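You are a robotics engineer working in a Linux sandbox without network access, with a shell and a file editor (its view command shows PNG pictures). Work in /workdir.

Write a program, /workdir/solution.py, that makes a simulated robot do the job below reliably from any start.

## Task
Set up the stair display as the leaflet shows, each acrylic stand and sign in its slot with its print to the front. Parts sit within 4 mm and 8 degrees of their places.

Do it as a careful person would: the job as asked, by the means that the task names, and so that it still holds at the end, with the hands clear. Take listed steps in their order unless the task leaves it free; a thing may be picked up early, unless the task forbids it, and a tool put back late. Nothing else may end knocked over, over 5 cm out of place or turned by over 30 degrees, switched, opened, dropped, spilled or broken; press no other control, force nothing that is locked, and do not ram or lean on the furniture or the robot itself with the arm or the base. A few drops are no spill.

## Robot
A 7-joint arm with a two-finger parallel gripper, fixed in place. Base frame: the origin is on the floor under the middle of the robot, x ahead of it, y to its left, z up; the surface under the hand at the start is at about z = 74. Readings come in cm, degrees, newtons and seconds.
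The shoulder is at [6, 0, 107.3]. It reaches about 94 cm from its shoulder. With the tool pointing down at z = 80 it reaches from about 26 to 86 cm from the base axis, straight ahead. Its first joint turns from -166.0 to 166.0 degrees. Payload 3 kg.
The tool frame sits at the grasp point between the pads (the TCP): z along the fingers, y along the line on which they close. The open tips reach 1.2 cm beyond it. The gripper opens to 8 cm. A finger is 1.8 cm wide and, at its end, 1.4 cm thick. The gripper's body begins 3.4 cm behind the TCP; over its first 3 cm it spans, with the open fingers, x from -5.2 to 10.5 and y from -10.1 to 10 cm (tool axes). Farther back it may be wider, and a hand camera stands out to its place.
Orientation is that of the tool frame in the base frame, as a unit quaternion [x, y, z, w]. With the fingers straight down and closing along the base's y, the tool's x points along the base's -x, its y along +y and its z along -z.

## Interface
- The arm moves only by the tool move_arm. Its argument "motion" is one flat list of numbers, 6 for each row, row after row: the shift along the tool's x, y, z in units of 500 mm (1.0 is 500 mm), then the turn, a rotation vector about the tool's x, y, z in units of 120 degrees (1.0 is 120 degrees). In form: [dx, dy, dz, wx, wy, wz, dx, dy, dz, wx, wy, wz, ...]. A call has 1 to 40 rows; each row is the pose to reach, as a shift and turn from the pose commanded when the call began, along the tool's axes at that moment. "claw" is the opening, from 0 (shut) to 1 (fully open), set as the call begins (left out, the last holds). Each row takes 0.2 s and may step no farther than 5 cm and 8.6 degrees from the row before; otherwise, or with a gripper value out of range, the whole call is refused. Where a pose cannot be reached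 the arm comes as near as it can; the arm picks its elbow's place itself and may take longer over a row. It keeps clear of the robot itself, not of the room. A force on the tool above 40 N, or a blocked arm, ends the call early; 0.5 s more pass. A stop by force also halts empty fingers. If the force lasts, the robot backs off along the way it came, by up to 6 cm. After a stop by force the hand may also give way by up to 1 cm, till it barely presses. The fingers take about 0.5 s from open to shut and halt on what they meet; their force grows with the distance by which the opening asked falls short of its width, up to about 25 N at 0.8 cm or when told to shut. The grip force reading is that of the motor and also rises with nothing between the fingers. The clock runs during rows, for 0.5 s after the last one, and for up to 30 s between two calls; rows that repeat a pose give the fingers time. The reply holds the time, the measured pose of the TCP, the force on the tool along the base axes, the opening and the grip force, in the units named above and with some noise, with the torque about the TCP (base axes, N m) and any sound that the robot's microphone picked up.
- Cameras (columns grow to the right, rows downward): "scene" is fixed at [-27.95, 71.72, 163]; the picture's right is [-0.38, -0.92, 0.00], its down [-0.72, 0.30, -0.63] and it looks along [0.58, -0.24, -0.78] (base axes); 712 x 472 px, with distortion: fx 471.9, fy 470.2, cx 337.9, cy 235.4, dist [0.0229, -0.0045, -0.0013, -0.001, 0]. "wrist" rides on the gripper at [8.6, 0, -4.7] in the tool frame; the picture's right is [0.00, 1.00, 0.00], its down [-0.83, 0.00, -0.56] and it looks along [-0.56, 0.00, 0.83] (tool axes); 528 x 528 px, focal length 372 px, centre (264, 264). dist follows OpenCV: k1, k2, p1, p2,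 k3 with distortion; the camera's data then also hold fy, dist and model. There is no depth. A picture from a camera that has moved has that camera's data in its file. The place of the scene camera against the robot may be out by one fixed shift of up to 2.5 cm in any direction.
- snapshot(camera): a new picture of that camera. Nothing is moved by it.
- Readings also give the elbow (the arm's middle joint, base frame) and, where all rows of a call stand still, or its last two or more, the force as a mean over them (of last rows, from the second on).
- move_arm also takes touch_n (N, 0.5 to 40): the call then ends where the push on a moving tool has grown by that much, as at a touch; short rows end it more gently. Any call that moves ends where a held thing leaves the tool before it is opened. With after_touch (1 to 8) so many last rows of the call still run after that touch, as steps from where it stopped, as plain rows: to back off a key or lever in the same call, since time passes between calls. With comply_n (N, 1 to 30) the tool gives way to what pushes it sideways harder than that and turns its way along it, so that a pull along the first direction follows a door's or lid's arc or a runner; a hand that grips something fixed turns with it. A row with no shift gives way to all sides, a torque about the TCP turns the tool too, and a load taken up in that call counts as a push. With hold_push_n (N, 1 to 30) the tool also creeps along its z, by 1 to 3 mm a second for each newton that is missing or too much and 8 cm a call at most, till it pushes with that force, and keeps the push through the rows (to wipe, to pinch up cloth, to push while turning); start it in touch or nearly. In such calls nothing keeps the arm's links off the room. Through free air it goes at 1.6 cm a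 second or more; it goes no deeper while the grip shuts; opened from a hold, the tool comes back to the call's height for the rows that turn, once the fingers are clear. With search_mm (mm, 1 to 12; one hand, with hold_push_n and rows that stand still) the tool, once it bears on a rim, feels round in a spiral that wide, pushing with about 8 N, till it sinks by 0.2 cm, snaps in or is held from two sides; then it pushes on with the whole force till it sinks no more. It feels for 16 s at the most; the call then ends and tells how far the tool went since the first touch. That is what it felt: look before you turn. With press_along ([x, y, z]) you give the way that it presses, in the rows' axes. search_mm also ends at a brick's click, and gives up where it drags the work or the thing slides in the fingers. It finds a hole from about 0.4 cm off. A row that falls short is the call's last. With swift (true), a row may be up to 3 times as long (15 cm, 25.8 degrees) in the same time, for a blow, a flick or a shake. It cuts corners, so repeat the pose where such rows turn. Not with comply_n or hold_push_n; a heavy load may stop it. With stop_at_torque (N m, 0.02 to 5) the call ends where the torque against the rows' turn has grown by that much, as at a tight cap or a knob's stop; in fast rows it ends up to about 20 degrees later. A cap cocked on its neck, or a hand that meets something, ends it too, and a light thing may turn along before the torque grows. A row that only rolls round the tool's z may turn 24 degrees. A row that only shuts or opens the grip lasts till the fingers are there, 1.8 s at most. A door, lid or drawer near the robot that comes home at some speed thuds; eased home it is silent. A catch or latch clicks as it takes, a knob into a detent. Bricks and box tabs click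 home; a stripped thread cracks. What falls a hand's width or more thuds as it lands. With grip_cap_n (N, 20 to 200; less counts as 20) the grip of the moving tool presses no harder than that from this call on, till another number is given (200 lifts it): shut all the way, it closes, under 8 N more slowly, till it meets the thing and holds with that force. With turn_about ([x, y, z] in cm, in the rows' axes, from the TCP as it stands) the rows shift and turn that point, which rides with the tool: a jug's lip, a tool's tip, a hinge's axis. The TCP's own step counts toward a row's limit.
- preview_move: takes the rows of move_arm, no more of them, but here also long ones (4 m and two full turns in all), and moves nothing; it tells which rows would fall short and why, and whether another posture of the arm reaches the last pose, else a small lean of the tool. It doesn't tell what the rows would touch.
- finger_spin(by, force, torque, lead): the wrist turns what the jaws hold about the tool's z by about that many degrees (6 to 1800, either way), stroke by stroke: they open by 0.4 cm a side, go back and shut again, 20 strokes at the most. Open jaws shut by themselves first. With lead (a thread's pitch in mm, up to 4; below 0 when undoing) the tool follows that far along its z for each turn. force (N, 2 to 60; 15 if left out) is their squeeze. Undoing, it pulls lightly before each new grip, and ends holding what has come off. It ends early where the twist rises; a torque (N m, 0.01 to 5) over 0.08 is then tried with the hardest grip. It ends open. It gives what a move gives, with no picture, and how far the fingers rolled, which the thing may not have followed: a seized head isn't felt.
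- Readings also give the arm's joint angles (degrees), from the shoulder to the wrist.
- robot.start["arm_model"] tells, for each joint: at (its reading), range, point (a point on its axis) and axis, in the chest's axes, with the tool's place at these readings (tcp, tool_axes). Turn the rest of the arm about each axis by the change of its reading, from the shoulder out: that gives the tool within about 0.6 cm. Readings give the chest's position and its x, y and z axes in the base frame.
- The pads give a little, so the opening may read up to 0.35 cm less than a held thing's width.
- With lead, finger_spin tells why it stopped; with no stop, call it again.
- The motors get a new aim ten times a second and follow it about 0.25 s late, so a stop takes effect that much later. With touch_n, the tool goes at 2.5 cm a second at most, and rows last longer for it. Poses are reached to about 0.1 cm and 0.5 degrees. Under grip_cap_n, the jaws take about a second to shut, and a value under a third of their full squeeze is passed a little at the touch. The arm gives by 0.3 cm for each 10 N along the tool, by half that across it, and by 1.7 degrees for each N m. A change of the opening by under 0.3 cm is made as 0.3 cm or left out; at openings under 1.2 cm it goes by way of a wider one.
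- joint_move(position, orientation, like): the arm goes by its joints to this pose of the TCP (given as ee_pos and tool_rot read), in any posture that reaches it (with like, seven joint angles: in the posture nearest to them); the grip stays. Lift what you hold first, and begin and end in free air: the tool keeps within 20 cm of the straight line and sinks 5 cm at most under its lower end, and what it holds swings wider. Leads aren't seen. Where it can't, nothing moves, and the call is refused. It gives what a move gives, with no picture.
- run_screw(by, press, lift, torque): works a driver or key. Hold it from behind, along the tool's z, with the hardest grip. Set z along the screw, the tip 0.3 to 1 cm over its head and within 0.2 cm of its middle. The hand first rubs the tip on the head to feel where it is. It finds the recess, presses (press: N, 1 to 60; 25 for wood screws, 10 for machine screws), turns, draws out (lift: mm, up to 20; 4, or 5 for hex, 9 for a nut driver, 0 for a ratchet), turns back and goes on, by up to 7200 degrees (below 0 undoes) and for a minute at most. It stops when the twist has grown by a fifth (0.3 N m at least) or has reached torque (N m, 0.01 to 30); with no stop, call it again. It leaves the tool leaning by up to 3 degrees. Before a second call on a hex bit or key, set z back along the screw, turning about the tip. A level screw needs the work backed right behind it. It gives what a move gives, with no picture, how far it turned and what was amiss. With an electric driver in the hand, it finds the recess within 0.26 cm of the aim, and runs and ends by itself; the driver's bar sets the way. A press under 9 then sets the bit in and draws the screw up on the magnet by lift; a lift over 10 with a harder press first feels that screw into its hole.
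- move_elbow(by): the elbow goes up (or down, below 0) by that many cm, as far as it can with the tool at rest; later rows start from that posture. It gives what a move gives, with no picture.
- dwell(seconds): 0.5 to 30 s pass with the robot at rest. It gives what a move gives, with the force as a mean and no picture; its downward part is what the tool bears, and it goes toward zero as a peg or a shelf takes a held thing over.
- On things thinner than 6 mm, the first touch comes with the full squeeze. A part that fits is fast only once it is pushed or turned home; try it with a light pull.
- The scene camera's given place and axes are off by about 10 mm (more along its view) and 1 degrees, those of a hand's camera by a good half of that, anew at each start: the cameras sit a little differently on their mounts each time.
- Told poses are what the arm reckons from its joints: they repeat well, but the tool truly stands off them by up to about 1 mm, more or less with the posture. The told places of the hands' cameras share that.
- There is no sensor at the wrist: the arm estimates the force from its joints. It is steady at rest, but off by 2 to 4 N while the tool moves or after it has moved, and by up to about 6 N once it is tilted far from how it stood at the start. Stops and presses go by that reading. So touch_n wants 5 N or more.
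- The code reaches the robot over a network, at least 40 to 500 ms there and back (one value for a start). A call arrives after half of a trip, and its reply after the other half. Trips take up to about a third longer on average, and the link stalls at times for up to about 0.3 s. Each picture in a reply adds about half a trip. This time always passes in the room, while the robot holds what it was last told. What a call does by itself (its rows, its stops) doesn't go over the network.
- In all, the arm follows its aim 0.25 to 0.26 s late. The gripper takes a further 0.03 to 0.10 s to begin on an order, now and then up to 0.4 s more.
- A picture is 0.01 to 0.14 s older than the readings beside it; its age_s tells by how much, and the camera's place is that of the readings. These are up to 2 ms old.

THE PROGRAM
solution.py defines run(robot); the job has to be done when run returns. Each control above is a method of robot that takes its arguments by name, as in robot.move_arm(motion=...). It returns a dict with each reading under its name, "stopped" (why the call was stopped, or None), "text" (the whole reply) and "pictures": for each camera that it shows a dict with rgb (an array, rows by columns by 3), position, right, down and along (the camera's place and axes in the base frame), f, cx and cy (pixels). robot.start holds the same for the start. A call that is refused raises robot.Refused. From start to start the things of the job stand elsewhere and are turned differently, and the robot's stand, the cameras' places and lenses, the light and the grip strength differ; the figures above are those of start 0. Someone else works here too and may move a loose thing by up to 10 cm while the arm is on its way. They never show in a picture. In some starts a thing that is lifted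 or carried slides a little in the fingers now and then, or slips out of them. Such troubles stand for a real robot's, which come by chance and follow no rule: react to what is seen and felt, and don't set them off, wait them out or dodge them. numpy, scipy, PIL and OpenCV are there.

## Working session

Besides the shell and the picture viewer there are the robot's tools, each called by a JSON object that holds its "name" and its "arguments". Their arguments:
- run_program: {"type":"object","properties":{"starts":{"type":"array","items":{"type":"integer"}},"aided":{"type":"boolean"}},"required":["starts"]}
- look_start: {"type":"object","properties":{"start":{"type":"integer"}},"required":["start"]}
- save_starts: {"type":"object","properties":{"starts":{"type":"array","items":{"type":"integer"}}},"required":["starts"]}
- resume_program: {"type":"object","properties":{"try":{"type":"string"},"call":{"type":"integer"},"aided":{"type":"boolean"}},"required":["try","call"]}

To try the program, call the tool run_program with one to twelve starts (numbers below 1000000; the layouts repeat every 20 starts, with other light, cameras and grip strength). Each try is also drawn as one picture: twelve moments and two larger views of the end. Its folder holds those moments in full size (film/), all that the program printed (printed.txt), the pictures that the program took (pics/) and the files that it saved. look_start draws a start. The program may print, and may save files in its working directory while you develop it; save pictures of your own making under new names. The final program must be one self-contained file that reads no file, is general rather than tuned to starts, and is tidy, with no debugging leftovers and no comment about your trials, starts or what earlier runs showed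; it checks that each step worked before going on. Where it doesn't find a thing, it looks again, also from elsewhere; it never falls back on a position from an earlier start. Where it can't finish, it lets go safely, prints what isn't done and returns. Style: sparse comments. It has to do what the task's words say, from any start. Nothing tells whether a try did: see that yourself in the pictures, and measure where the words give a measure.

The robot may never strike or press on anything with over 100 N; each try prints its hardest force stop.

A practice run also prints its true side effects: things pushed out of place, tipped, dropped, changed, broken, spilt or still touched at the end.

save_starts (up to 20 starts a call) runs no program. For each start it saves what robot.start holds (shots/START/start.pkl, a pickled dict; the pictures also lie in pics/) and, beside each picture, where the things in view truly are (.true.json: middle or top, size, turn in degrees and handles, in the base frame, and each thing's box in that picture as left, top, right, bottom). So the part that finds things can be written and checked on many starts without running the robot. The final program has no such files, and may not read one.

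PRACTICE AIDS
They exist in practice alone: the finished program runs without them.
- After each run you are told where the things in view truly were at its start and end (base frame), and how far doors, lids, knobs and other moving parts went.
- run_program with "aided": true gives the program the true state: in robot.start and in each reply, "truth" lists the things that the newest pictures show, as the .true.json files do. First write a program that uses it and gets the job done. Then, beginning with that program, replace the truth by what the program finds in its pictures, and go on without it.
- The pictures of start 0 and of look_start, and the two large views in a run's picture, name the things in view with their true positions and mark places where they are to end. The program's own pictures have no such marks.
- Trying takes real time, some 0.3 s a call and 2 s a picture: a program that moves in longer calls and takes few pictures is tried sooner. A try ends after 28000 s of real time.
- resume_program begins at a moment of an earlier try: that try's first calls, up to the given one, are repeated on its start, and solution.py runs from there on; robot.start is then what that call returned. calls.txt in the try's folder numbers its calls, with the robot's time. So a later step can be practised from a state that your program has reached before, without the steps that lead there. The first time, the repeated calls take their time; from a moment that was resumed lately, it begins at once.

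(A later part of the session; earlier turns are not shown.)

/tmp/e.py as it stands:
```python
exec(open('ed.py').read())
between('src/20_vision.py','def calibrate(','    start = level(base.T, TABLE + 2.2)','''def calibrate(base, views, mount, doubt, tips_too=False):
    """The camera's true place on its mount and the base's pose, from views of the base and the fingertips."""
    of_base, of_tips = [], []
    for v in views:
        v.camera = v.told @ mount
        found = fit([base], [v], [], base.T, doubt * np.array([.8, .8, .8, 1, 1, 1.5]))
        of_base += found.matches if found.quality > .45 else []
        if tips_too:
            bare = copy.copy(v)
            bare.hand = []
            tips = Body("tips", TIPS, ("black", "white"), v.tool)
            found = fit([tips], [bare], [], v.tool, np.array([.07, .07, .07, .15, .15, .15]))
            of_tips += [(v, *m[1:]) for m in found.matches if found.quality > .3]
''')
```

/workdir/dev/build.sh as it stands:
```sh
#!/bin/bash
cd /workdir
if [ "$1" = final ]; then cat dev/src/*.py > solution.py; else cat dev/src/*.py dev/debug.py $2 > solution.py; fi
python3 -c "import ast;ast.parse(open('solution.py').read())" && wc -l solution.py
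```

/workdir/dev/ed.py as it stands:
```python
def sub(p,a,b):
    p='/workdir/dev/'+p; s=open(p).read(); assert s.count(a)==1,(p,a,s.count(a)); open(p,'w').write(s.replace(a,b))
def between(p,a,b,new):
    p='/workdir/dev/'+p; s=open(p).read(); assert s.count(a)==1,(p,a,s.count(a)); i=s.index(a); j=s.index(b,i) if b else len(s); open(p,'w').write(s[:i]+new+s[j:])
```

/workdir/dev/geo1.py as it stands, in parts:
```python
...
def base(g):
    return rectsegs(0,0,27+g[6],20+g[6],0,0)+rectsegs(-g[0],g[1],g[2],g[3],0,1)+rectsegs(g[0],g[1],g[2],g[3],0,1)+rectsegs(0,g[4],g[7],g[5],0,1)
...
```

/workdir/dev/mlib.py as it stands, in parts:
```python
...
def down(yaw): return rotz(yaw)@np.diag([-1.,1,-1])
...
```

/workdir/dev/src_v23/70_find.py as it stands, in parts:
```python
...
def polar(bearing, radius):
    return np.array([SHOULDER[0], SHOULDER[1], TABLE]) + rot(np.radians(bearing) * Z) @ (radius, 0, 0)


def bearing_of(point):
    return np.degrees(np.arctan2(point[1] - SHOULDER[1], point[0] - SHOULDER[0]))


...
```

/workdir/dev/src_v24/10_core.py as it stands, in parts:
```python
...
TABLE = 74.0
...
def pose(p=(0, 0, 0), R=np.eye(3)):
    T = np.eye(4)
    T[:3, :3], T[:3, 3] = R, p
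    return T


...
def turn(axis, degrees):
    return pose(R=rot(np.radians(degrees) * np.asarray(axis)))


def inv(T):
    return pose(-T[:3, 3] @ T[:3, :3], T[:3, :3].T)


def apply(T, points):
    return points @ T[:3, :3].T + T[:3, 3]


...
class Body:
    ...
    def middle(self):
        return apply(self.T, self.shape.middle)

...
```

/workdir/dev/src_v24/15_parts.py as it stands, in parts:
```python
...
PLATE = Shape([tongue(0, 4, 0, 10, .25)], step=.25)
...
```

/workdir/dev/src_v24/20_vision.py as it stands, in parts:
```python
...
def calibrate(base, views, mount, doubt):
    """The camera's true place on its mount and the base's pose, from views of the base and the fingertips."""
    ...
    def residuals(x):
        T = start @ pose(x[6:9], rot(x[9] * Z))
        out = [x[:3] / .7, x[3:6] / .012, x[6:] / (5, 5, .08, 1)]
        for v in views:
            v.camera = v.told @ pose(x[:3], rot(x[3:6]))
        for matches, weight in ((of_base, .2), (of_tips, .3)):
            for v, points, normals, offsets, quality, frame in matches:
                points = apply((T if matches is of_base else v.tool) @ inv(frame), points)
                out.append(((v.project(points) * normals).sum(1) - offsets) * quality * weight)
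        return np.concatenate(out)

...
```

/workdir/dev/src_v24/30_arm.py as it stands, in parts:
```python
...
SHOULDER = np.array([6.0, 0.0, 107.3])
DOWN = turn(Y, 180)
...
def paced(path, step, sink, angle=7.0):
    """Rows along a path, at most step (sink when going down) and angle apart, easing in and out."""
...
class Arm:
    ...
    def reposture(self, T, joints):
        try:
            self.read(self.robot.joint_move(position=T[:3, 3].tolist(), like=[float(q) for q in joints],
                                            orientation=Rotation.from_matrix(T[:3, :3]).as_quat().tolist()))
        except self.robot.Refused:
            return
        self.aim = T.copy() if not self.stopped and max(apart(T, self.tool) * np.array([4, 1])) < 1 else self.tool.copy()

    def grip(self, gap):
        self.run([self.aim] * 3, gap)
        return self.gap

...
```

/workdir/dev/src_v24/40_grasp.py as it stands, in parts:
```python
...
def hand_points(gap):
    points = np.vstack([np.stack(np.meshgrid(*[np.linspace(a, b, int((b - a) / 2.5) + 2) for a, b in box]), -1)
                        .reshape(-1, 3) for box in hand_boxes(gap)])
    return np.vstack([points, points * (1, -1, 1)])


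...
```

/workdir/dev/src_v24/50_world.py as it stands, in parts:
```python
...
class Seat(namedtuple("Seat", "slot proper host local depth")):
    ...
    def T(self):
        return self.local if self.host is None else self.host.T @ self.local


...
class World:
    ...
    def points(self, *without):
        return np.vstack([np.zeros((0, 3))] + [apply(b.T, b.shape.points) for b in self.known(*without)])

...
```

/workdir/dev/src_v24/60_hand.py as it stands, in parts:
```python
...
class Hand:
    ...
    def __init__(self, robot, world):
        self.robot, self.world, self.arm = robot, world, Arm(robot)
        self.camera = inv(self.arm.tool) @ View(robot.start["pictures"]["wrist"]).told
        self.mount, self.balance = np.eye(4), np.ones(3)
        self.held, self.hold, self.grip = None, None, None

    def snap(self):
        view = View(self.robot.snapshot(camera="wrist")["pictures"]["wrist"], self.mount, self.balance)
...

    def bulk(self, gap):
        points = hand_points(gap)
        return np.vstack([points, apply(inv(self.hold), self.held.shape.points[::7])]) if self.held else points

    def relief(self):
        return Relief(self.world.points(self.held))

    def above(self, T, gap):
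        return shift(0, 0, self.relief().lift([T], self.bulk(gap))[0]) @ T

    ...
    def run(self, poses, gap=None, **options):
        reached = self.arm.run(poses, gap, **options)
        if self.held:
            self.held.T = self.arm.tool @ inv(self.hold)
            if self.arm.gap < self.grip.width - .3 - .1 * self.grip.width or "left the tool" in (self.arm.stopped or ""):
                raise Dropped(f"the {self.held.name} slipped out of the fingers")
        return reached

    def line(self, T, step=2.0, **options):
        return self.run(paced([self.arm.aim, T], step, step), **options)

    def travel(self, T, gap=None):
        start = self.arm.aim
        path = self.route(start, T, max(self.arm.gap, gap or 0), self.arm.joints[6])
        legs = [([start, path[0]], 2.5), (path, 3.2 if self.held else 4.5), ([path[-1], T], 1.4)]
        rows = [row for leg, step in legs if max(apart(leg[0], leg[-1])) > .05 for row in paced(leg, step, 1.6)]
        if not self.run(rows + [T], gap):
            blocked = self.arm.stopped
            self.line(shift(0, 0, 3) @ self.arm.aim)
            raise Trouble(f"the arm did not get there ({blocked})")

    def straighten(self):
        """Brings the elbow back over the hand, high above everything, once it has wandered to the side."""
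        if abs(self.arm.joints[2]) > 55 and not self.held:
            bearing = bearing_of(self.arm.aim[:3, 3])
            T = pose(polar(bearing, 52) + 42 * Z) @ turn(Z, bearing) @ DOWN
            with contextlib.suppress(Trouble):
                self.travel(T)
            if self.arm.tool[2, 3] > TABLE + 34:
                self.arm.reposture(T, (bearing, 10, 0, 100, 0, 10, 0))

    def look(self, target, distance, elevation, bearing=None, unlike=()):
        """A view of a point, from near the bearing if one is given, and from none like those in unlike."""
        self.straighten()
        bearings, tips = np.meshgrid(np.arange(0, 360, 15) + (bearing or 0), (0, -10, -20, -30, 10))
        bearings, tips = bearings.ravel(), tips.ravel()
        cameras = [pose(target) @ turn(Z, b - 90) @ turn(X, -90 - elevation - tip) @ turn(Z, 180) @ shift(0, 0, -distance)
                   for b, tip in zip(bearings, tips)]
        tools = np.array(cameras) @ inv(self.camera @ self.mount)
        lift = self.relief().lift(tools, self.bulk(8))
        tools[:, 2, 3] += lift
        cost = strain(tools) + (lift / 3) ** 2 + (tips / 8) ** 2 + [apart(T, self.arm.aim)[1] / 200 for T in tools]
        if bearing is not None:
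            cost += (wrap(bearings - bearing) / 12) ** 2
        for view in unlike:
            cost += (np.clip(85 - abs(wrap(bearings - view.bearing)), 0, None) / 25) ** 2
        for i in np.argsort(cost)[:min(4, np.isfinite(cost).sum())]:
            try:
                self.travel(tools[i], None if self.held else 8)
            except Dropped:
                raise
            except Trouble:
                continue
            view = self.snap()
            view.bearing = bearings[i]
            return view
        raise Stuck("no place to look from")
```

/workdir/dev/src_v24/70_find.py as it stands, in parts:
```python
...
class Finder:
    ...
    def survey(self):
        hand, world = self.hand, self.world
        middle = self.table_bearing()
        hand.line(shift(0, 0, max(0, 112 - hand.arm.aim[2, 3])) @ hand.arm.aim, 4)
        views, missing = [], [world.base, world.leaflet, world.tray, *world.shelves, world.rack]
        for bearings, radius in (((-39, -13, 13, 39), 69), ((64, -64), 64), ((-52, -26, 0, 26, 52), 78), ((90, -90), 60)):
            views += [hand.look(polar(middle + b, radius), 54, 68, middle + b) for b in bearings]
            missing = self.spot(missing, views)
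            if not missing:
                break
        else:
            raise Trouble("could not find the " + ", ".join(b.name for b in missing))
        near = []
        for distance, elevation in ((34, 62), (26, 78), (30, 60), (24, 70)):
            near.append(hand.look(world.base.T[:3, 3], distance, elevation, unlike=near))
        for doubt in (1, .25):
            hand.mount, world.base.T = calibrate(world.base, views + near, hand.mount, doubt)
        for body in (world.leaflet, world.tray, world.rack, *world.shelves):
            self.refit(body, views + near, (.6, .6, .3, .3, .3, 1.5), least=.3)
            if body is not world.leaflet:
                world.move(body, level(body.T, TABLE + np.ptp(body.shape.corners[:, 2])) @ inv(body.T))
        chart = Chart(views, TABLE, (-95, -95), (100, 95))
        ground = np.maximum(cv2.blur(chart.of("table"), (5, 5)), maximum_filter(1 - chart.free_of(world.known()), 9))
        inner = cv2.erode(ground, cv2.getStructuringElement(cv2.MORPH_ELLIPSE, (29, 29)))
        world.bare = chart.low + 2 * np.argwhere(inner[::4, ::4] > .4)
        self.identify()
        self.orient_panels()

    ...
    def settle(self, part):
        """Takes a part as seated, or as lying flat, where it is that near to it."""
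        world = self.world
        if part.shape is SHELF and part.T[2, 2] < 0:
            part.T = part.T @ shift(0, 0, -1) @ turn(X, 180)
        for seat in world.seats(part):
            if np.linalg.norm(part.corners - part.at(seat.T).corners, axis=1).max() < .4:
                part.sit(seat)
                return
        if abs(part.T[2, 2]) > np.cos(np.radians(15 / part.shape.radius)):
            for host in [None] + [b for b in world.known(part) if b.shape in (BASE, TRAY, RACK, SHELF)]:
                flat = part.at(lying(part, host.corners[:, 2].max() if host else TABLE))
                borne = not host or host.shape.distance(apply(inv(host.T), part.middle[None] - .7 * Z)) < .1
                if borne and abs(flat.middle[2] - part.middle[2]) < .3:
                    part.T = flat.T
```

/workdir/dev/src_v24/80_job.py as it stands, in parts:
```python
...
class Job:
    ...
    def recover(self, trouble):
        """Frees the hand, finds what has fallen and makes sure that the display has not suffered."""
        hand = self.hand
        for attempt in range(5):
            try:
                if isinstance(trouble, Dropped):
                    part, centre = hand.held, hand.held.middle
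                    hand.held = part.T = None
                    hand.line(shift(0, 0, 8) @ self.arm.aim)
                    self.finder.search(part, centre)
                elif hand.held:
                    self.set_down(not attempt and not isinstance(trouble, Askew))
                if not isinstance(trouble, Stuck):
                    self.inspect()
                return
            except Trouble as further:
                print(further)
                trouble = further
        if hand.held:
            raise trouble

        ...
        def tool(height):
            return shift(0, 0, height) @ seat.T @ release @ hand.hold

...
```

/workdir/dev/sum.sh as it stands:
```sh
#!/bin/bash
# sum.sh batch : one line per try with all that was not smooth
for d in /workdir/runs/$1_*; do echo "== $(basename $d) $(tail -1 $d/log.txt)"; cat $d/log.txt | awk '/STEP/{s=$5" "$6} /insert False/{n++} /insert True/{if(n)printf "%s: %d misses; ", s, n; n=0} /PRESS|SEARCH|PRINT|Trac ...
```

```bash
cd /workdir/dev && cat >> /tmp/e.py <<'E'
sub('src/20_vision.py','x[6:] / (5, 5, .08, 1)]','x[6:] / (5, 5, .08 if len(of_tips) > 3 else 1e-4, 1)]')
sub('src/70_find.py','''        for doubt in (1, .25):
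            hand.mount, world.base.T = calibrate(world.base, views + near, hand.mount, doubt)
''','''        for doubt, tips_too in ((1, False), (.25, False), (.25, True)):
            hand.mount, world.base.T = calibrate(world.base, views + near, hand.mount, doubt, tips_too)
''')
sub('src/70_find.py','''                if borne and abs(flat.middle[2] - part.middle[2]) < .3:''','''                if borne and (-.3 if host else -np.inf) < part.middle[2] - flat.middle[2] < .3:''')
between('src/60_hand.py','    def bulk(self, gap):','    def relief(self):','''    def bulk(self, gap):
        if not self.held:
            return hand_points(gap)
        # Pinched at one end, the plate may swing down.
        swings = self.held.shape is PLATE and self.grip.width < 1 and abs(self.hold[0, 3]) > 2
        return np.vstack([hand_points(gap)] + [apply(turn(Y, a) @ inv(self.hold), self.held.shape.points[::7])
                                               for a in range(0, 360, 30 if swings else 360)])

''')
sub('src/60_hand.py','''        self.held, self.hold, self.grip = None, None, None
''','''        self.held, self.hold, self.grip = None, None, None
        self.cramped = False
''')
sub('src/60_hand.py','''            blocked = self.arm.stopped
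''','''            blocked, self.cramped = self.arm.stopped, not self.arm.stopped
''')
between('src/60_hand.py','    def straighten(self):','    def look(self','''    def straighten(self):
        """Pitches the whole arm up and gives it its usual posture back, once it has wandered from that."""
        arm = self.arm
        if self.cramped or not self.held and (abs(arm.joints[2]) > 55 or abs(arm.joints[4]) > 100):
            self.cramped = False
            self.line(self.above(arm.aim, arm.gap))
            bearing = bearing_of(arm.aim[:3, 3])
            pivot = pose(SHOULDER) @ turn(Z, bearing)
            path = [pivot @ turn(Y, -a) @ inv(pivot) @ arm.aim for a in range(70)]
            self.run(paced(path[:2] + [T for T in path[2:] if T[2, 3] < TABLE + 46], 4, 4))
            if arm.tool[2, 3] > TABLE + 36:
                arm.reposture(pose(polar(bearing, 52) + 44 * Z) @ turn(Z, bearing) @ DOWN, (bearing, 10, 0, 100, 0, 10, 0))

''')
sub('src/60_hand.py','''        self.straighten()
        bearings, tips''','''        self.straighten()
        bearings, tips''')
sub('src/60_hand.py','''            except Trouble:
                continue
''','''            except Trouble:
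                self.straighten()
                continue
''')
sub('src/80_job.py','''                elif hand.held:
                    self.set_down''','''                elif hand.held:
                    hand.straighten()
                    self.set_down''')
E
python3 /tmp/e.py; grep -n contextlib src/*; cd ..; python3 dev/shot.py 042_start837 a 158,161 1 2
```

```text
src/10_core.py:3:import contextlib
```

View /workdir/v/a.png

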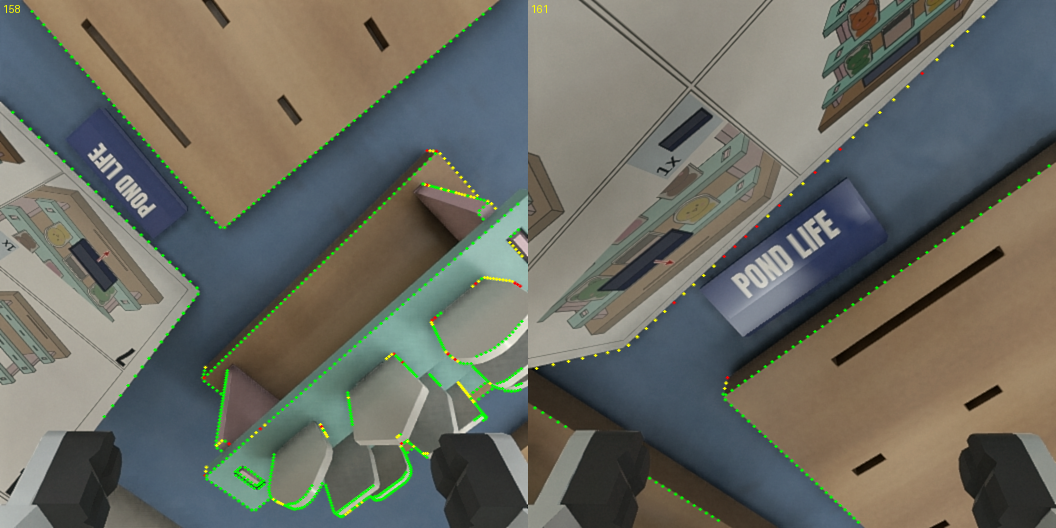

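```bash
cd /workdir && sed -i '/^import contextlib$/d' dev/src/10_core.py && python3 dev/res.py 042_start839 112 "(0,0,0)" "rabbit"
```

```text
2217 solution.py
call 375 []
```

{"name": "resume_program", "arguments": {"try": "042_start839", "call": 375, "aided": true}}

```text
start 839: the program ran to its end; ended at 886 s after 25 calls; force stops 0; side effects: none; picture: runs/043_start839/film.png
truly, at the start (base frame, cm): display base middle [41.8, 65.7, 75.1], turned -134.0 degrees; stepped side panel middle [15.0, 75.4, 80.6], turned -65.0 degrees; stepped side panel middle [20.4, 78.0, 80.6], turned -65.0 degrees; slotted shelf middle [2.7, 51.1, 74.5], turned -53.0 degrees; slotted shelf middle [5.8, 61.1, 74.5], turned 133.0 degrees; slotted shelf middle [10.1, 66.0, 74.5], turned -45.0 degrees; frog acrylic stand middle [54.5, 23.8, 77.9], turned -23.0 degrees; price sign middle [64.8, 27.6, 77.7], turned -23.0 degrees; bird acrylic stand middle [50.1, 33.9, 77.7], turned -23.0 degrees; cat acrylic stand middle [58.9, 13.8, 78.0], turned -23.0 degrees; rabbit acrylic stand middle [57.4, 30.7, 78.3], turned -23.0 degrees; bear acrylic stand middle [44.2, 20.0, 77.9], turned -23.0 degrees; cloud acrylic stand middle [61.9, 20.7, 77.7], turned -23.0 degrees; star acrylic stand middle [51.6, 16.9, 78.0], turned -23.0 degrees; fish acrylic stand middle [47.2, 26.9, 77.7], turned -23.0 degrees; name plate middle [60.3, 37.4, 77.0], turned -23.0 degrees
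truly, at the end (base frame, cm): display base middle [41.8, 65.7, 75.1], turned -134.0 degrees; stepped side panel middle [35.2, 57.1, 80.4], turned -44.0 degrees; stepped side panel middle [50.1, 72.7, 80.4], turned -44.0 degrees; slotted shelf middle [46.3, 61.4, 85.5], turned 46.0 degrees; slotted shelf middle [42.6, 65.0, 81.9], turned -134.0 degrees; slotted shelf middle [38.7, 68.6, 78.3], turned 46.0 degrees; frog acrylic stand middle [54.5, 23.8, 77.9], turned -23.0 degrees; price sign middle [64.8, 27.6, 77.7], turned -23.0 degrees; bird acrylic stand middle [50.1, 33.9, 77.7], turned -23.0 degrees; cat acrylic stand middle [47.0, 69.7, 84.4], turned -134.0 degrees; rabbit acrylic stand middle [42.6, 65.1, 84.7], turned -134.0 degrees; bear acrylic stand middle [44.2, 20.0, 77.9], turned -23.0 degrees; cloud acrylic stand middle [50.7, 66.0, 87.7], turned -134.0 degrees; star acrylic stand middle [46.3, 61.3, 88.0], turned -134.0 degrees; fish acrylic stand middle [41.9, 56.7, 87.7], turned -134.0 degrees; name plate middle [60.3, 37.4, 77.0], turned -23.0 degrees
The display is set up.
```

```bash
cd /workdir && grep -v "  fit" runs/043_start839/log.txt | cut -c1-200 | head; dev/build.sh; cp -r dev/src dev/src_v25
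```

```text
[3 839s p0] REPOSTURE [ 57.72   5.38 118.  ] [57.69, 5.38, 118.02] [2.8, -7.7, 2.9, 111.3, 0.4, 76.5, -0.4]
[4 839s p0] STEP rabbit c2.2 w0.5 tcp[0.  6.4 0. ] tilt0/0 -> ('shelf', 1, 1) True rel0.4/0 up0 
[10 854s p1]   picked gap 0.43 q [ 10.  23.   4. 128.  -3.  29.  40.]
[12 860s p2]   held truth-est [-0.08 -0.09 -0.01] tilt 0
[12 860s p2]   held rabbit True q0.72 n74 [ 0.07  0.   -0.03] [0.2 0.1 0.5]
[15 865s p3]   held truth-est [-0.05  0.04  0.09] tilt 1
[15 865s p3]   held rabbit True q0.74 n72 [0.03 0.   0.01] [-0.   0.   0.2]
[17 869s p3]   insert True left -0.02 of - off [0.03 0.01] [2.9 3.5 1.1]
[20 873s p4] INSPECT
[25 885s p6] PRINT The display is set up.
2208 solution.py
```

{"name": "run_program", "arguments": {"starts": [840,841,842,843,844,845,846,847,848,849]}}

```text
start 840: the program ran to its end; ended at 593 s after 305 calls; force stops 0; side effects: none; picture: runs/044_start840/film.png
truly, at the start (base frame, cm): display base middle [46.6, 53.7, 75.1], turned 36.0 degrees; stepped side panel middle [35.7, 77.5, 80.6], turned -34.0 degrees; stepped side panel middle [39.1, 82.4, 80.6], turned -34.0 degrees; slotted shelf middle [7.8, 62.7, 74.5], turned -44.0 degrees; slotted shelf middle [15.3, 64.1, 74.5], turned -45.0 degrees; slotted shelf middle [22.1, 72.1, 74.5], turned -32.0 degrees; frog acrylic stand middle [58.6, 21.8, 77.9], turned -46.0 degrees; price sign middle [69.5, 21.2, 77.7], turned -46.0 degrees; bird acrylic stand middle [58.5, 32.7, 77.7], turned -46.0 degrees; cat acrylic stand middle [58.7, 10.8, 78.0], turned -46.0 degrees; rabbit acrylic stand middle [64.0, 27.0, 78.3], turned -46.0 degrees; bear acrylic stand middle [47.6, 22.4, 77.9], turned -46.0 degrees; cloud acrylic stand middle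 [64.1, 16.0, 77.7], turned -46.0 degrees; star acrylic stand middle [53.2, 16.6, 78.0], turned -46.0 degrees; fish acrylic stand middle [53.1, 27.5, 77.7], turned -46.0 degrees; name plate middle [69.3, 32.0, 77.0], turned -46.0 degrees
truly, at the end (base frame, cm): display base middle [46.6, 53.7, 75.1], turned 36.0 degrees; stepped side panel middle [37.2, 48.2, 80.4], turned 126.0 degrees; stepped side panel middle [54.6, 61.0, 80.4], turned 126.0 degrees; slotted shelf middle [46.0, 54.4, 81.9], turned -144.0 degrees; slotted shelf middle [42.9, 58.6, 85.5], turned -143.0 degrees; slotted shelf middle [49.1, 50.3, 78.3], turned 36.0 degrees; frog acrylic stand middle [44.0, 46.5, 80.6], turned 37.0 degrees; price sign middle [49.1, 50.3, 80.5], turned 36.0 degrees; bird acrylic stand middle [54.3, 54.1, 80.5], turned 37.0 degrees; cat acrylic stand middle [40.9, 50.6, 84.4], turned 36.0 degrees; rabbit acrylic stand middle [46.0, 54.4, 84.7], turned 36.0 degrees; bear acrylic stand middle [51.2, 58.2, 84.2], turned 36.0 degrees; cloud acrylic stand middle [37.7, 54.8, 87.7], turned 36.0 degrees; star acrylic stand middle [42.9, 58.6, 88.0], turned 37.0 degrees; fish acrylic stand middle [48.1, 62.5, 87.7], turned 36.0 degrees; name plate middle [51.6, 46.9, 76.8], turned 36.0 degrees
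The display is set up.

start 841: the program ran to its end; ended at 578 s after 298 calls; force stops 0; side effects: none; picture: runs/044_start841/film.png
truly, at the start (base frame, cm): display base middle [29.8, 47.8, 75.1], turned -140.0 degrees; stepped side panel middle [28.5, 81.0, 80.6], turned -51.0 degrees; stepped side panel middle [33.2, 84.8, 80.6], turned -51.0 degrees; slotted shelf middle [-0.5, 61.3, 74.5], turned -36.0 degrees; slotted shelf middle [8.3, 64.1, 74.5], turned -45.0 degrees; slotted shelf middle [15.7, 73.7, 74.5], turned -46.0 degrees; frog acrylic stand middle [52.6, 22.4, 77.9], turned -28.0 degrees; price sign middle [63.2, 25.2, 77.7], turned -28.0 degrees; bird acrylic stand middle [49.1, 32.8, 77.7], turned -28.0 degrees; cat acrylic stand middle [56.1, 12.0, 78.0], turned -28.0 degrees; rabbit acrylic stand middle [56.2, 29.0, 78.3], turned -28.0 degrees; bear acrylic stand middle [42.0, 19.6, 77.9], turned -28.0 degrees; cloud acrylic stand middle [59.7, 18.6, 77.7], turned -28.0 degrees; star acrylic stand middle [49.1, 15.8, 78.0], turned -28.0 degrees; fish acrylic stand middle [45.6, 26.1, 77.7], turned -28.0 degrees; name plate middle [59.6, 35.4, 77.0], turned -28.0 degrees
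truly, at the end (base frame, cm): display base middle [29.8, 47.8, 75.1], turned -140.0 degrees; stepped side panel middle [38.8, 53.8, 80.4], turned -50.0 degrees; stepped side panel middle [22.2, 39.9, 80.4], turned -50.0 degrees; slotted shelf middle [27.1, 51.0, 78.3], turned -140.0 degrees; slotted shelf middle [30.4, 47.0, 81.9], turned -140.0 degrees; slotted shelf middle [33.7, 43.1, 85.5], turned -140.0 degrees; frog acrylic stand middle [32.0, 55.1, 80.6], turned -140.0 degrees; price sign middle [27.1, 51.0, 80.5], turned -140.0 degrees; bird acrylic stand middle [22.2, 46.9, 80.5], turned -140.0 degrees; cat acrylic stand middle [35.3, 51.2, 84.4], turned -140.0 degrees; rabbit acrylic stand middle [30.4, 47.0, 84.7], turned -140.0 degrees; bear acrylic stand middle [25.5, 42.9, 84.2], turned -140.0 degrees; cloud acrylic stand middle [38.7, 47.2, 87.7], turned -140.0 degrees; star acrylic stand middle [33.7, 43.1, 88.0], turned -140.0 degrees; fish acrylic stand middle [28.8, 39.0, 87.7], turned -140.0 degrees; name plate middle [24.3, 54.3, 76.8], turned -140.0 degrees
The display is set up.

start 842: the program ran to its end; ended at 600 s after 328 calls; force stops 0; side effects: none; picture: runs/044_start842/film.png
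truly, at the start (base frame, cm): display base middle [61.3, 16.9, 75.1], turned -39.0 degrees; stepped side panel middle [68.4, 53.8, 80.6], turned -89.0 degrees; stepped side panel middle [74.4, 54.0, 80.6], turned -89.0 degrees; slotted shelf middle [42.4, 50.7, 74.5], turned -86.0 degrees; slotted shelf middle [50.1, 56.0, 74.5], turned -86.0 degrees; slotted shelf middle [62.4, 49.5, 74.5], turned -90.0 degrees; frog acrylic stand middle [59.4, -16.4, 77.9], turned -86.0 degrees; price sign middle [67.5, -23.7, 77.7], turned -86.0 degrees; bird acrylic stand middle [66.2, -7.8, 77.7], turned -86.0 degrees; cat acrylic stand middle [52.5, -24.9, 78.0], turned -86.0 degrees; rabbit acrylic stand middle [66.9, -15.8, 78.3], turned -86.0 degrees; bear acrylic stand middle [51.3, -9.0, 77.9], turned -86.0 degrees; cloud acrylic stand middle [60.0, -24.3, 77.7], turned -86.0 degrees; star acrylic stand middle [51.9, -16.9, 78.0], turned -86.0 degrees; fish acrylic stand middle [58.8, -8.4, 77.7], turned -86.0 degrees; name plate middle [74.1, -15.2, 77.0], turned -86.0 degrees
truly, at the end (base frame, cm): display base middle [61.3, 16.8, 75.1], turned -39.0 degrees; stepped side panel middle [53.7, 24.6, 80.4], turned 51.0 degrees; stepped side panel middle [70.5, 11.0, 80.4], turned 51.0 degrees; slotted shelf middle [58.7, 13.6, 78.3], turned 141.0 degrees; slotted shelf middle [61.9, 17.7, 81.9], turned 141.0 degrees; slotted shelf middle [65.3, 21.7, 85.5], turned -39.0 degrees; frog acrylic stand middle [53.8, 17.6, 80.6], turned -39.0 degrees; price sign middle [58.7, 13.6, 80.5], turned -39.0 degrees; bird acrylic stand middle [63.7, 9.6, 80.5], turned -39.0 degrees; cat acrylic stand middle [57.0, 21.7, 84.4], turned -39.0 degrees; rabbit acrylic stand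 middle [61.9, 17.7, 84.7], turned -39.0 degrees; bear acrylic stand middle [66.9, 13.6, 84.2], turned -39.0 degrees; cloud acrylic stand middle [60.3, 25.7, 87.7], turned -39.0 degrees; star acrylic stand middle [65.3, 21.7, 88.0], turned -39.0 degrees; fish acrylic stand middle [70.3, 17.6, 87.7], turned -39.0 degrees; name plate middle [56.0, 10.2, 76.8], turned -39.0 degrees
The display is set up.

start 843: the program ran to its end; ended at 614 s after 294 calls; force stops 0; side effects: none; picture: runs/044_start843/film.png
truly, at the start (base frame, cm): display base middle [48.6, 52.9, 75.1], turned 142.0 degrees; stepped side panel middle [33.4, 83.2, 80.6], turned -63.0 degrees; stepped side panel middle [38.7, 86.0, 80.6], turned -63.0 degrees; slotted shelf middle [9.1, 65.0, 74.5], turned -49.0 degrees; slotted shelf middle [20.0, 67.0, 74.5], turned -51.0 degrees; slotted shelf middle [21.4, 76.5, 74.5], turned -43.0 degrees; frog acrylic stand middle [69.4, 26.0, 77.9], turned -47.0 degrees; price sign middle [80.3, 25.3, 77.7], turned -47.0 degrees; bird acrylic stand middle [69.3, 36.9, 77.7], turned -47.0 degrees; cat acrylic stand middle [69.4, 15.0, 78.0], turned -47.0 degrees; rabbit acrylic stand middle [74.8, 31.1, 78.3], turned -47.0 degrees; bear acrylic stand middle [58.4, 26.6, 77.9], turned -47.0 degrees; cloud acrylic stand middle [74.8, 20.2, 77.7], turned -47.0 degrees; star acrylic stand middle [63.9, 20.8, 78.0], turned -47.0 degrees; fish acrylic stand middle [63.9, 31.8, 77.7], turned -47.0 degrees; name plate middle [80.1, 36.2, 77.0], turned -47.0 degrees
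truly, at the end (base frame, cm): display base middle [48.6, 52.9, 75.1], turned 142.0 degrees; stepped side panel middle [56.4, 45.3, 80.4], turned -128.0 degrees; stepped side panel middle [39.4, 58.6, 80.4], turned -128.0 degrees; slotted shelf middle [51.2, 56.1, 78.3], turned 142.0 degrees; slotted shelf middle [48.0, 52.1, 81.9], turned 142.0 degrees; slotted shelf middle [44.8, 48.0, 85.5], turned 142.0 degrees; frog acrylic stand middle [56.2, 52.2, 80.6], turned 142.0 degrees; price sign middle [51.2, 56.1, 80.5], turned 142.0 degrees; bird acrylic stand middle [46.2, 60.1, 80.5], turned 142.0 degrees; cat acrylic stand middle [53.1, 48.1, 84.4], turned 142.0 degrees; rabbit acrylic stand middle [48.1, 52.0, 84.7], turned 142.0 degrees; bear acrylic stand middle [43.0, 56.0, 84.2], turned 142.0 degrees; cloud acrylic stand middle [49.9, 44.1, 87.7], turned 142.0 degrees; star acrylic stand middle [44.8, 48.0, 88.0], turned 142.0 degrees; fish acrylic stand middle [39.8, 51.9, 87.7], turned 142.0 degrees; name plate middle [53.9, 59.5, 76.8], turned 142.0 degrees
The display is set up.

start 844: the program ran to its end; ended at 548 s after 313 calls; force stops 0; side effects: none; picture: runs/044_start844/film.png
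truly, at the start (base frame, cm): display base middle [63.7, 25.6, 75.1], turned 0.0 degrees; stepped side panel middle [74.5, 50.1, 80.6], turned -76.0 degrees; stepped side panel middle [80.3, 51.5, 80.6], turned -76.0 degrees; slotted shelf middle [42.7, 59.5, 74.5], turned -93.0 degrees; slotted shelf middle [51.1, 53.0, 74.5], turned -88.0 degrees; slotted shelf middle [59.6, 59.5, 74.5], turned -84.0 degrees; frog acrylic stand middle [56.3, -10.6, 77.9], turned -81.0 degrees; price sign middle [64.9, -17.3, 77.7], turned -81.0 degrees; bird acrylic stand middle [62.5, -1.5, 77.7], turned -81.0 degrees; cat acrylic stand middle [50.1, -19.6, 78.0], turned -81.0 degrees; rabbit acrylic stand middle [63.7, -9.4, 78.3], turned -81.0 degrees; bear acrylic stand middle [47.7, -3.8, 77.9], turned -81.0 degrees; star acrylic stand middle [48.9, -11.7, 78.0], turned -81.0 degrees; fish acrylic stand middle [55.1, -2.7, 77.7], turned -81.0 degrees; name plate middle [70.9, -8.3, 77.0], turned -81.0 degrees; large slotted block middle [59.3, -10.1, 75.0], turned -81.0 degrees
truly, at the end (base frame, cm): display base middle [63.7, 25.6, 75.1], turned 0.0 degrees; stepped side panel middle [53.0, 26.9, 80.4], turned 90.0 degrees; stepped side panel middle [74.6, 26.8, 80.4], turned 90.0 degrees; slotted shelf middle [63.8, 26.7, 81.9], turned 180.0 degrees; slotted shelf middle [63.7, 21.4, 78.3], turned 180.0 degrees; slotted shelf middle [63.8, 31.9, 85.5], turned 0.0 degrees; frog acrylic stand middle [57.4, 21.4, 80.6], turned -1.0 degrees; price sign middle [63.7, 21.4, 80.5], turned 0.0 degrees; bird acrylic stand middle [70.1, 21.3, 80.5], turned 0.0 degrees; cat acrylic stand middle [57.4, 26.7, 84.4], turned -1.0 degrees; rabbit acrylic stand middle [63.8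, 26.7, 84.7], turned -1.0 degrees; bear acrylic stand middle [70.1, 26.6, 84.2], turned 0.0 degrees; cloud acrylic stand middle [57.4, 31.9, 87.7], turned 0.0 degrees; star acrylic stand middle [63.8, 31.9, 88.0], turned 0.0 degrees; fish acrylic stand middle [70.3, 31.9, 87.7], turned 0.0 degrees; name plate middle [63.7, 17.1, 76.8], turned 0.0 degrees
The display is set up.

start 845: the program ran to its end; ended at 554 s after 301 calls; force stops 0; side effects: none; picture: runs/044_start845/film.png
truly, at the start (base frame, cm): display base middle [36.1, 46.1, 75.1], turned 35.0 degrees; stepped side panel middle [25.3, 71.3, 80.6], turned -30.0 degrees; stepped side panel middle [28.3, 76.5, 80.6], turned -30.0 degrees; slotted shelf middle [2.4, 57.6, 74.5], turned -40.0 degrees; slotted shelf middle [10.2, 60.0, 74.5], turned -45.0 degrees; slotted shelf middle [17.3, 65.4, 74.5], turned -51.0 degrees; frog acrylic stand middle [59.0, 20.0, 77.9], turned -58.0 degrees; price sign middle [69.6, 17.2, 77.7], turned -58.0 degrees; bird acrylic stand middle [61.1, 30.7, 77.7], turned -58.0 degrees; cat acrylic stand middle [56.9, 9.2, 78.0], turned -58.0 degrees; rabbit acrylic stand middle [65.4, 24.0, 78.3], turned -58.0 degrees; bear acrylic stand middle [48.4, 22.8, 77.9], turned -58.0 degrees; cloud acrylic stand middle [63.3, 13.2, 77.7], turned -58.0 degrees; star acrylic stand middle [52.7, 16.0, 78.0], turned -58.0 degrees; fish acrylic stand middle [54.8, 26.7, 77.7], turned -58.0 degrees; name plate middle [71.6, 27.8, 77.0], turned -58.0 degrees
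truly, at the end (base frame, cm): display base middle [36.1, 46.1, 75.1], turned 35.0 degrees; stepped side panel middle [44.3, 53.2, 80.4], turned 125.0 degrees; stepped side panel middle [26.6, 41.0, 80.4], turned 125.0 degrees; slotted shelf middle [38.5, 42.6, 78.3], turned -145.0 degrees; slotted shelf middle [35.5, 47.0, 81.9], turned -145.0 degrees; slotted shelf middle [32.6, 51.2, 85.5], turned -145.0 degrees; frog acrylic stand middle [33.3, 39.0, 80.6], turned 35.0 degrees; price sign middle [38.5, 42.6, 80.5], turned 35.0 degrees; bird acrylic stand middle [43.8, 46.3, 80.5], turned 35.0 degrees; cat acrylic stand middle [30.3, 43.3, 84.4], turned 34.0 degrees; rabbit acrylic stand middle [35.5, 47.0, 84.7], turned 35.0 degrees; bear acrylic stand middle [40.8, 50.6, 84.2], turned 35.0 degrees; cloud acrylic stand middle [27.3, 47.6, 87.7], turned 35.0 degrees; star acrylic stand middle [32.6, 51.3, 88.0], turned 35.0 degrees; fish acrylic stand middle [37.8, 54.9, 87.7], turned 35.0 degrees; name plate middle [40.9, 39.1, 76.8], turned 35.0 degrees
The display is set up.

start 846: the program ran to its end; ended at 537 s after 288 calls; force stops 0; side effects: none; picture: runs/044_start846/film.png
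truly, at the start (base frame, cm): display base middle [60.1, 17.8, 75.1], turned -43.0 degrees; stepped side panel middle [71.5, 53.8, 80.6], turned -93.0 degrees; stepped side panel middle [77.5, 53.5, 80.6], turned -93.0 degrees; slotted shelf middle [47.5, 54.1, 74.5], turned -89.0 degrees; slotted shelf middle [56.7, 54.0, 74.5], turned -90.0 degrees; slotted shelf middle [64.1, 53.9, 74.5], turned -93.0 degrees; frog acrylic stand middle [63.6, -13.7, 77.9], turned -84.0 degrees; price sign middle [71.9, -20.9, 77.7], turned -84.0 degrees; bird acrylic stand middle [70.2, -5.0, 77.7], turned -84.0 degrees; cat acrylic stand middle [56.9, -22.4, 78.0], turned -84.0 degrees; rabbit acrylic stand middle [71.0, -12.9, 78.3], turned -84.0 degrees; bear acrylic stand middle [55.3, -6.5, 77.9], turned -84.0 degrees; cloud acrylic stand middle [64.4, -21.7, 77.7], turned -84.0 degrees; star acrylic stand middle [56.1, -14.5, 78.0], turned -84.0 degrees; fish acrylic stand middle [62.8, -5.8, 77.7], turned -84.0 degrees; name plate middle [78.3, -12.2, 77.0], turned -84.0 degrees
truly, at the end (base frame, cm): display base middle [60.1, 17.8, 75.1], turned -43.0 degrees; stepped side panel middle [52.9, 26.0, 80.4], turned 47.0 degrees; stepped side panel middle [68.8, 11.4, 80.4], turned 47.0 degrees; slotted shelf middle [57.2, 14.6, 78.3], turned 137.0 degrees; slotted shelf middle [60.8, 18.5, 81.9], turned 137.0 degrees; slotted shelf middle [64.3, 22.4, 85.5], turned -43.0 degrees; frog acrylic stand middle [52.5, 19.0, 80.6], turned -43.0 degrees; price sign middle [57.2, 14.6, 80.5], turned -43.0 degrees; bird acrylic stand middle [61.9, 10.3, 80.5], turned -43.0 degrees; cat acrylic stand middle [56.1, 22.9, 84.4], turned -43.0 degrees; rabbit acrylic stand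 middle [60.8, 18.5, 84.7], turned -43.0 degrees; bear acrylic stand middle [65.6, 14.2, 84.2], turned -43.0 degrees; cloud acrylic stand middle [59.6, 26.7, 87.7], turned -43.0 degrees; star acrylic stand middle [64.3, 22.4, 88.0], turned -43.0 degrees; fish acrylic stand middle [69.1, 18.0, 87.7], turned -43.0 degrees; name plate middle [54.3, 11.5, 76.8], turned -43.0 degrees
The display is set up.

start 847: the program ran to its end; ended at 610 s after 311 calls; force stops 0; side effects: none; picture: runs/044_start847/film.png
truly, at the start (base frame, cm): display base middle [39.3, 46.8, 75.1], turned 66.0 degrees; stepped side panel middle [29.0, 80.6, 80.6], turned -54.0 degrees; stepped side panel middle [33.8, 84.2, 80.6], turned -54.0 degrees; slotted shelf middle [6.0, 59.6, 74.5], turned -54.0 degrees; slotted shelf middle [8.0, 70.4, 74.5], turned 140.0 degrees; slotted shelf middle [18.7, 77.4, 74.5], turned -40.0 degrees; frog acrylic stand middle [63.7, 28.6, 77.9], turned -50.0 degrees; price sign middle [74.6, 27.2, 77.7], turned -50.0 degrees; bird acrylic stand middle [64.3, 39.5, 77.7], turned -50.0 degrees; cat acrylic stand middle [63.0, 17.6, 78.0], turned -50.0 degrees; rabbit acrylic stand middle [69.4, 33.3, 78.3], turned -50.0 degrees; bear acrylic stand middle [52.8, 29.9, 77.9], turned -50.0 degrees; cloud acrylic stand middle [68.8, 22.4, 77.7], turned -50.0 degrees; star acrylic stand middle [57.9, 23.8, 78.0], turned -50.0 degrees; fish acrylic stand middle [58.6, 34.7, 77.7], turned -50.0 degrees; name plate middle [75.0, 38.0, 77.0], turned -50.0 degrees
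truly, at the end (base frame, cm): display base middle [39.3, 46.8, 75.1], turned 66.0 degrees; stepped side panel middle [33.9, 37.5, 80.4], turned 156.0 degrees; stepped side panel middle [42.7, 57.2, 80.4], turned 156.0 degrees; slotted shelf middle [38.4, 47.2, 81.9], turned -114.0 degrees; slotted shelf middle [43.1, 45.1, 78.3], turned 66.0 degrees; slotted shelf middle [33.7, 49.3, 85.5], turned 66.0 degrees; frog acrylic stand middle [40.6, 39.3, 80.6], turned 66.0 degrees; price sign middle [43.1, 45.1, 80.5], turned 66.0 degrees; bird acrylic stand middle [45.8, 51.0, 80.5], turned 66.0 degrees; cat acrylic stand middle [35.8, 41.3, 84.4], turned 66.0 degrees; rabbit acrylic stand middle [38.5, 47.2, 84.7], turned 66.0 degrees; bear acrylic stand middle [41.0, 53.0, 84.2], turned 66.0 degrees; cloud acrylic stand middle [31.1, 43.5, 87.7], turned 66.0 degrees; star acrylic stand middle [33.7, 49.4, 88.0], turned 66.0 degrees; fish acrylic stand middle [36.3, 55.3, 87.7], turned 66.0 degrees; name plate middle [47.1, 43.4, 76.8], turned 66.0 degrees
shelf: the shelf slipped out of the fingers
The display is set up.

start 848: the program ran to its end; ended at 628 s after 316 calls; force stops 0; side effects: none; picture: runs/044_start848/film.png
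truly, at the start (base frame, cm): display base middle [38.2, 42.2, 75.1], turned -121.0 degrees; stepped side panel middle [28.5, 70.0, 80.6], turned -41.0 degrees; stepped side panel middle [32.4, 74.6, 80.6], turned -41.0 degrees; slotted shelf middle [1.9, 57.5, 74.5], turned -44.0 degrees; slotted shelf middle [7.8, 62.3, 74.5], turned -46.0 degrees; slotted shelf middle [18.6, 63.2, 74.5], turned -37.0 degrees; frog acrylic stand middle [62.6, 20.6, 77.9], turned -72.0 degrees; price sign middle [72.2, 15.3, 77.7], turned -72.0 degrees; bird acrylic stand middle [67.4, 30.5, 77.7], turned -72.0 degrees; cat acrylic stand middle [57.9, 10.7, 78.0], turned -72.0 degrees; rabbit acrylic stand middle [69.8, 22.9, 78.3], turned -72.0 degrees; bear acrylic stand middle [53.1, 26.0, 77.9], turned -72.0 degrees; cloud acrylic stand middle [65.0, 13.0, 77.7], turned -72.0 degrees; star acrylic stand middle [55.5, 18.4, 78.0], turned -72.0 degrees; fish acrylic stand middle [60.2, 28.2, 77.7], turned -72.0 degrees; name plate middle [76.7, 25.1, 77.0], turned -72.0 degrees
truly, at the end (base frame, cm): display base middle [38.2, 42.2, 75.1], turned -121.0 degrees; stepped side panel middle [44.8, 50.8, 80.4], turned -31.0 degrees; stepped side panel middle [33.6, 32.3, 80.4], turned -31.0 degrees; slotted shelf middle [43.5, 38.9, 85.5], turned -121.0 degrees; slotted shelf middle [39.1, 41.6, 81.9], turned -121.0 degrees; slotted shelf middle [34.6, 44.4, 78.3], turned -121.0 degrees; frog acrylic stand middle [37.8, 49.9, 80.6], turned -121.0 degrees; price sign middle [34.5, 44.4, 80.5], turned -121.0 degrees; bird acrylic stand middle [31.2, 38.9, 80.5], turned -121.0 degrees; cat acrylic stand middle [42.4, 47.1, 84.4], turned -121.0 degrees; rabbit acrylic stand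 middle [39.1, 41.6, 84.7], turned -121.0 degrees; bear acrylic stand middle [35.8, 36.1, 84.2], turned -121.0 degrees; cloud acrylic stand middle [46.9, 44.4, 87.7], turned -121.0 degrees; star acrylic stand middle [43.5, 38.9, 88.0], turned -121.0 degrees; fish acrylic stand middle [40.2, 33.4, 87.7], turned -121.0 degrees; name plate middle [30.9, 46.6, 76.8], turned -121.0 degrees
shelf: the shelf slipped out of the fingers
The display is set up.

start 849: the program ran to its end; ended at 572 s after 304 calls; force stops 0; side effects: none; picture: runs/044_start849/film.png
truly, at the start (base frame, cm): display base middle [56.1, 21.5, 75.1], turned -87.0 degrees; stepped side panel middle [70.2, 54.2, 80.6], turned -84.0 degrees; stepped side panel middle [76.2, 54.8, 80.6], turned -84.0 degrees; slotted shelf middle [44.2, 52.1, 74.5], turned -91.0 degrees; slotted shelf middle [51.7, 56.0, 74.5], turned -86.0 degrees; slotted shelf middle [61.1, 50.8, 74.5], turned -100.0 degrees; frog acrylic stand middle [59.7, -7.1, 77.9], turned -88.0 degrees; price sign middle [67.4, -14.9, 77.7], turned -88.0 degrees; bird acrylic stand middle [66.9, 1.1, 77.7], turned -88.0 degrees; cat acrylic stand middle [52.4, -15.4, 78.0], turned -88.0 degrees; rabbit acrylic stand middle [67.2, -6.9, 78.3], turned -88.0 degrees; bear acrylic stand middle [51.9, 0.6, 77.9], turned -88.0 degrees; cloud acrylic stand middle [59.9, -15.1, 77.7], turned -88.0 degrees; star acrylic stand middle [52.2, -7.4, 78.0], turned -88.0 degrees; fish acrylic stand middle [59.4, 0.8, 77.7], turned -88.0 degrees; name plate middle [74.5, -6.6, 77.0], turned -88.0 degrees
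truly, at the end (base frame, cm): display base middle [56.1, 21.5, 75.1], turned -87.0 degrees; stepped side panel middle [56.8, 32.3, 80.4], turned 3.0 degrees; stepped side panel middle [57.9, 10.7, 80.4], turned 3.0 degrees; slotted shelf middle [51.9, 21.3, 78.3], turned -87.0 degrees; slotted shelf middle [57.2, 21.6, 81.9], turned -87.0 degrees; slotted shelf middle [62.4, 21.8, 85.5], turned -87.0 degrees; frog acrylic stand middle [51.6, 27.7, 80.6], turned -88.0 degrees; price sign middle [51.9, 21.3, 80.5], turned -87.0 degrees; bird acrylic stand middle [52.3, 14.9, 80.5], turned -87.0 degrees; cat acrylic stand middle [56.9, 28.0, 84.4], turned -87.0 degrees; rabbit acrylic stand middle [57.2, 21.6, 84.7], turned -87.0 degrees; bear acrylic stand middle [57.5, 15.2, 84.2], turned -87.0 degrees; cloud acrylic stand middle [62.1, 28.2, 87.7], turned -87.0 degrees; star acrylic stand middle [62.4, 21.8, 88.0], turned -87.0 degrees; fish acrylic stand middle [62.7, 15.4, 87.7], turned -87.0 degrees; name plate middle [47.6, 21.0, 76.8], turned -87.0 degrees
The display is set up.
```

```bash
cd /workdir && dev/sum.sh 044 500; grep -h "survey mount" runs/044*/log.txt | cut -c1-110
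```

```text
== 044_start840 [305 593s p80] real 630 cpu 50

== 044_start841 [298 578s p78] real 614 cpu 49
p52] detect tray [54.08 25.11 76.04] ; 

== 044_start842 [328 600s p82] real 666 cpu 51
name plate: 5 misses; 

== 044_start843 [294 614s p78] real 639 cpu 47
p76] fault side panel lost ; 

== 044_start844 [313 548s p81] real 599 cpu 51
frog c2.8: 1 misses; 

== 044_start845 [301 554s p80] real 594 cpu 50
p72] detect tray [61.6 21.73 76.11] ; p74] detect tray [61.61 21.74 76.09] ; 

== 044_start846 [288 536s p76] real 588 cpu 48

== 044_start847 [311 610s p85] real 650 cpu 60
p20] PRINT shelf: the shelf slipped out; p20] SEARCH shelf ; 

== 044_start848 [316 628s p85] real 668 cpu 59
p31] PRINT shelf: the shelf slipped out; p31] SEARCH shelf ; bird c2.8: 1 misses; 

== 044_start849 [304 572s p78] real 641 cpu 49
name plate: 2 misses; 

[21 56s p10] survey mount [ 0.27  0.23 -0.27] [0.5 0.  0.4] base [46.58 53.67 76.17] [ 0.   0.  36.4] bare 136
[22 54s p10] survey mount [0.69 0.12 0.47] [-0.5  0.1  0.2] base [29.72 47.71 76.18] [  -0.   -0. -140.] bare 
[21 56s p10] survey mount [-0.2   0.22  0.4 ] [ 0.2 -0.4  0.5] base [61.42 16.9  76.18] [  0.    0.  -38.9] ba
[21 55s p10] survey mount [-0.01 -0.01 -0.65] [-0.1 -0.3 -0.5] base [48.58 52.84 76.15] [  0.    0.  141.9] ba
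[22 60s p10] survey mount [ 0.16 -0.05 -1.08] [ 0.  -0.   0.2] base [63.74 25.62 76.12] [ 0.   0.  -0.4] bare 
[22 59s p10] survey mount [ 0.4  -0.07  0.65] [-0.2  0.3 -0.2] base [36.09 46.19 76.23] [ 0.   0.  34.7] bare 
[21 54s p10] survey mount [ 0.22  0.08 -0.5 ] [ 0.2 -0.   0.1] base [60.07 17.81 76.14] [  0.    0.  -42.5] ba
[21 54s p10] survey mount [-0.06 -0.3   0.29] [-0.2  0.6 -1.1] base [39.25 46.9  76.2 ] [ 0.  0. 66.] bare 132
[21 58s p10] survey mount [-0.13  0.42  0.77] [0.4 0.2 0.1] base [38.16 42.16 76.13] [  -0.    -0.  -121.1] ba
[21 57s p10] survey mount [-0.15 -0.17 -1.41] [0.5 0.5 0.2] base [56.19 21.47 76.17] [  0.    0.  -87.1] bare 
```

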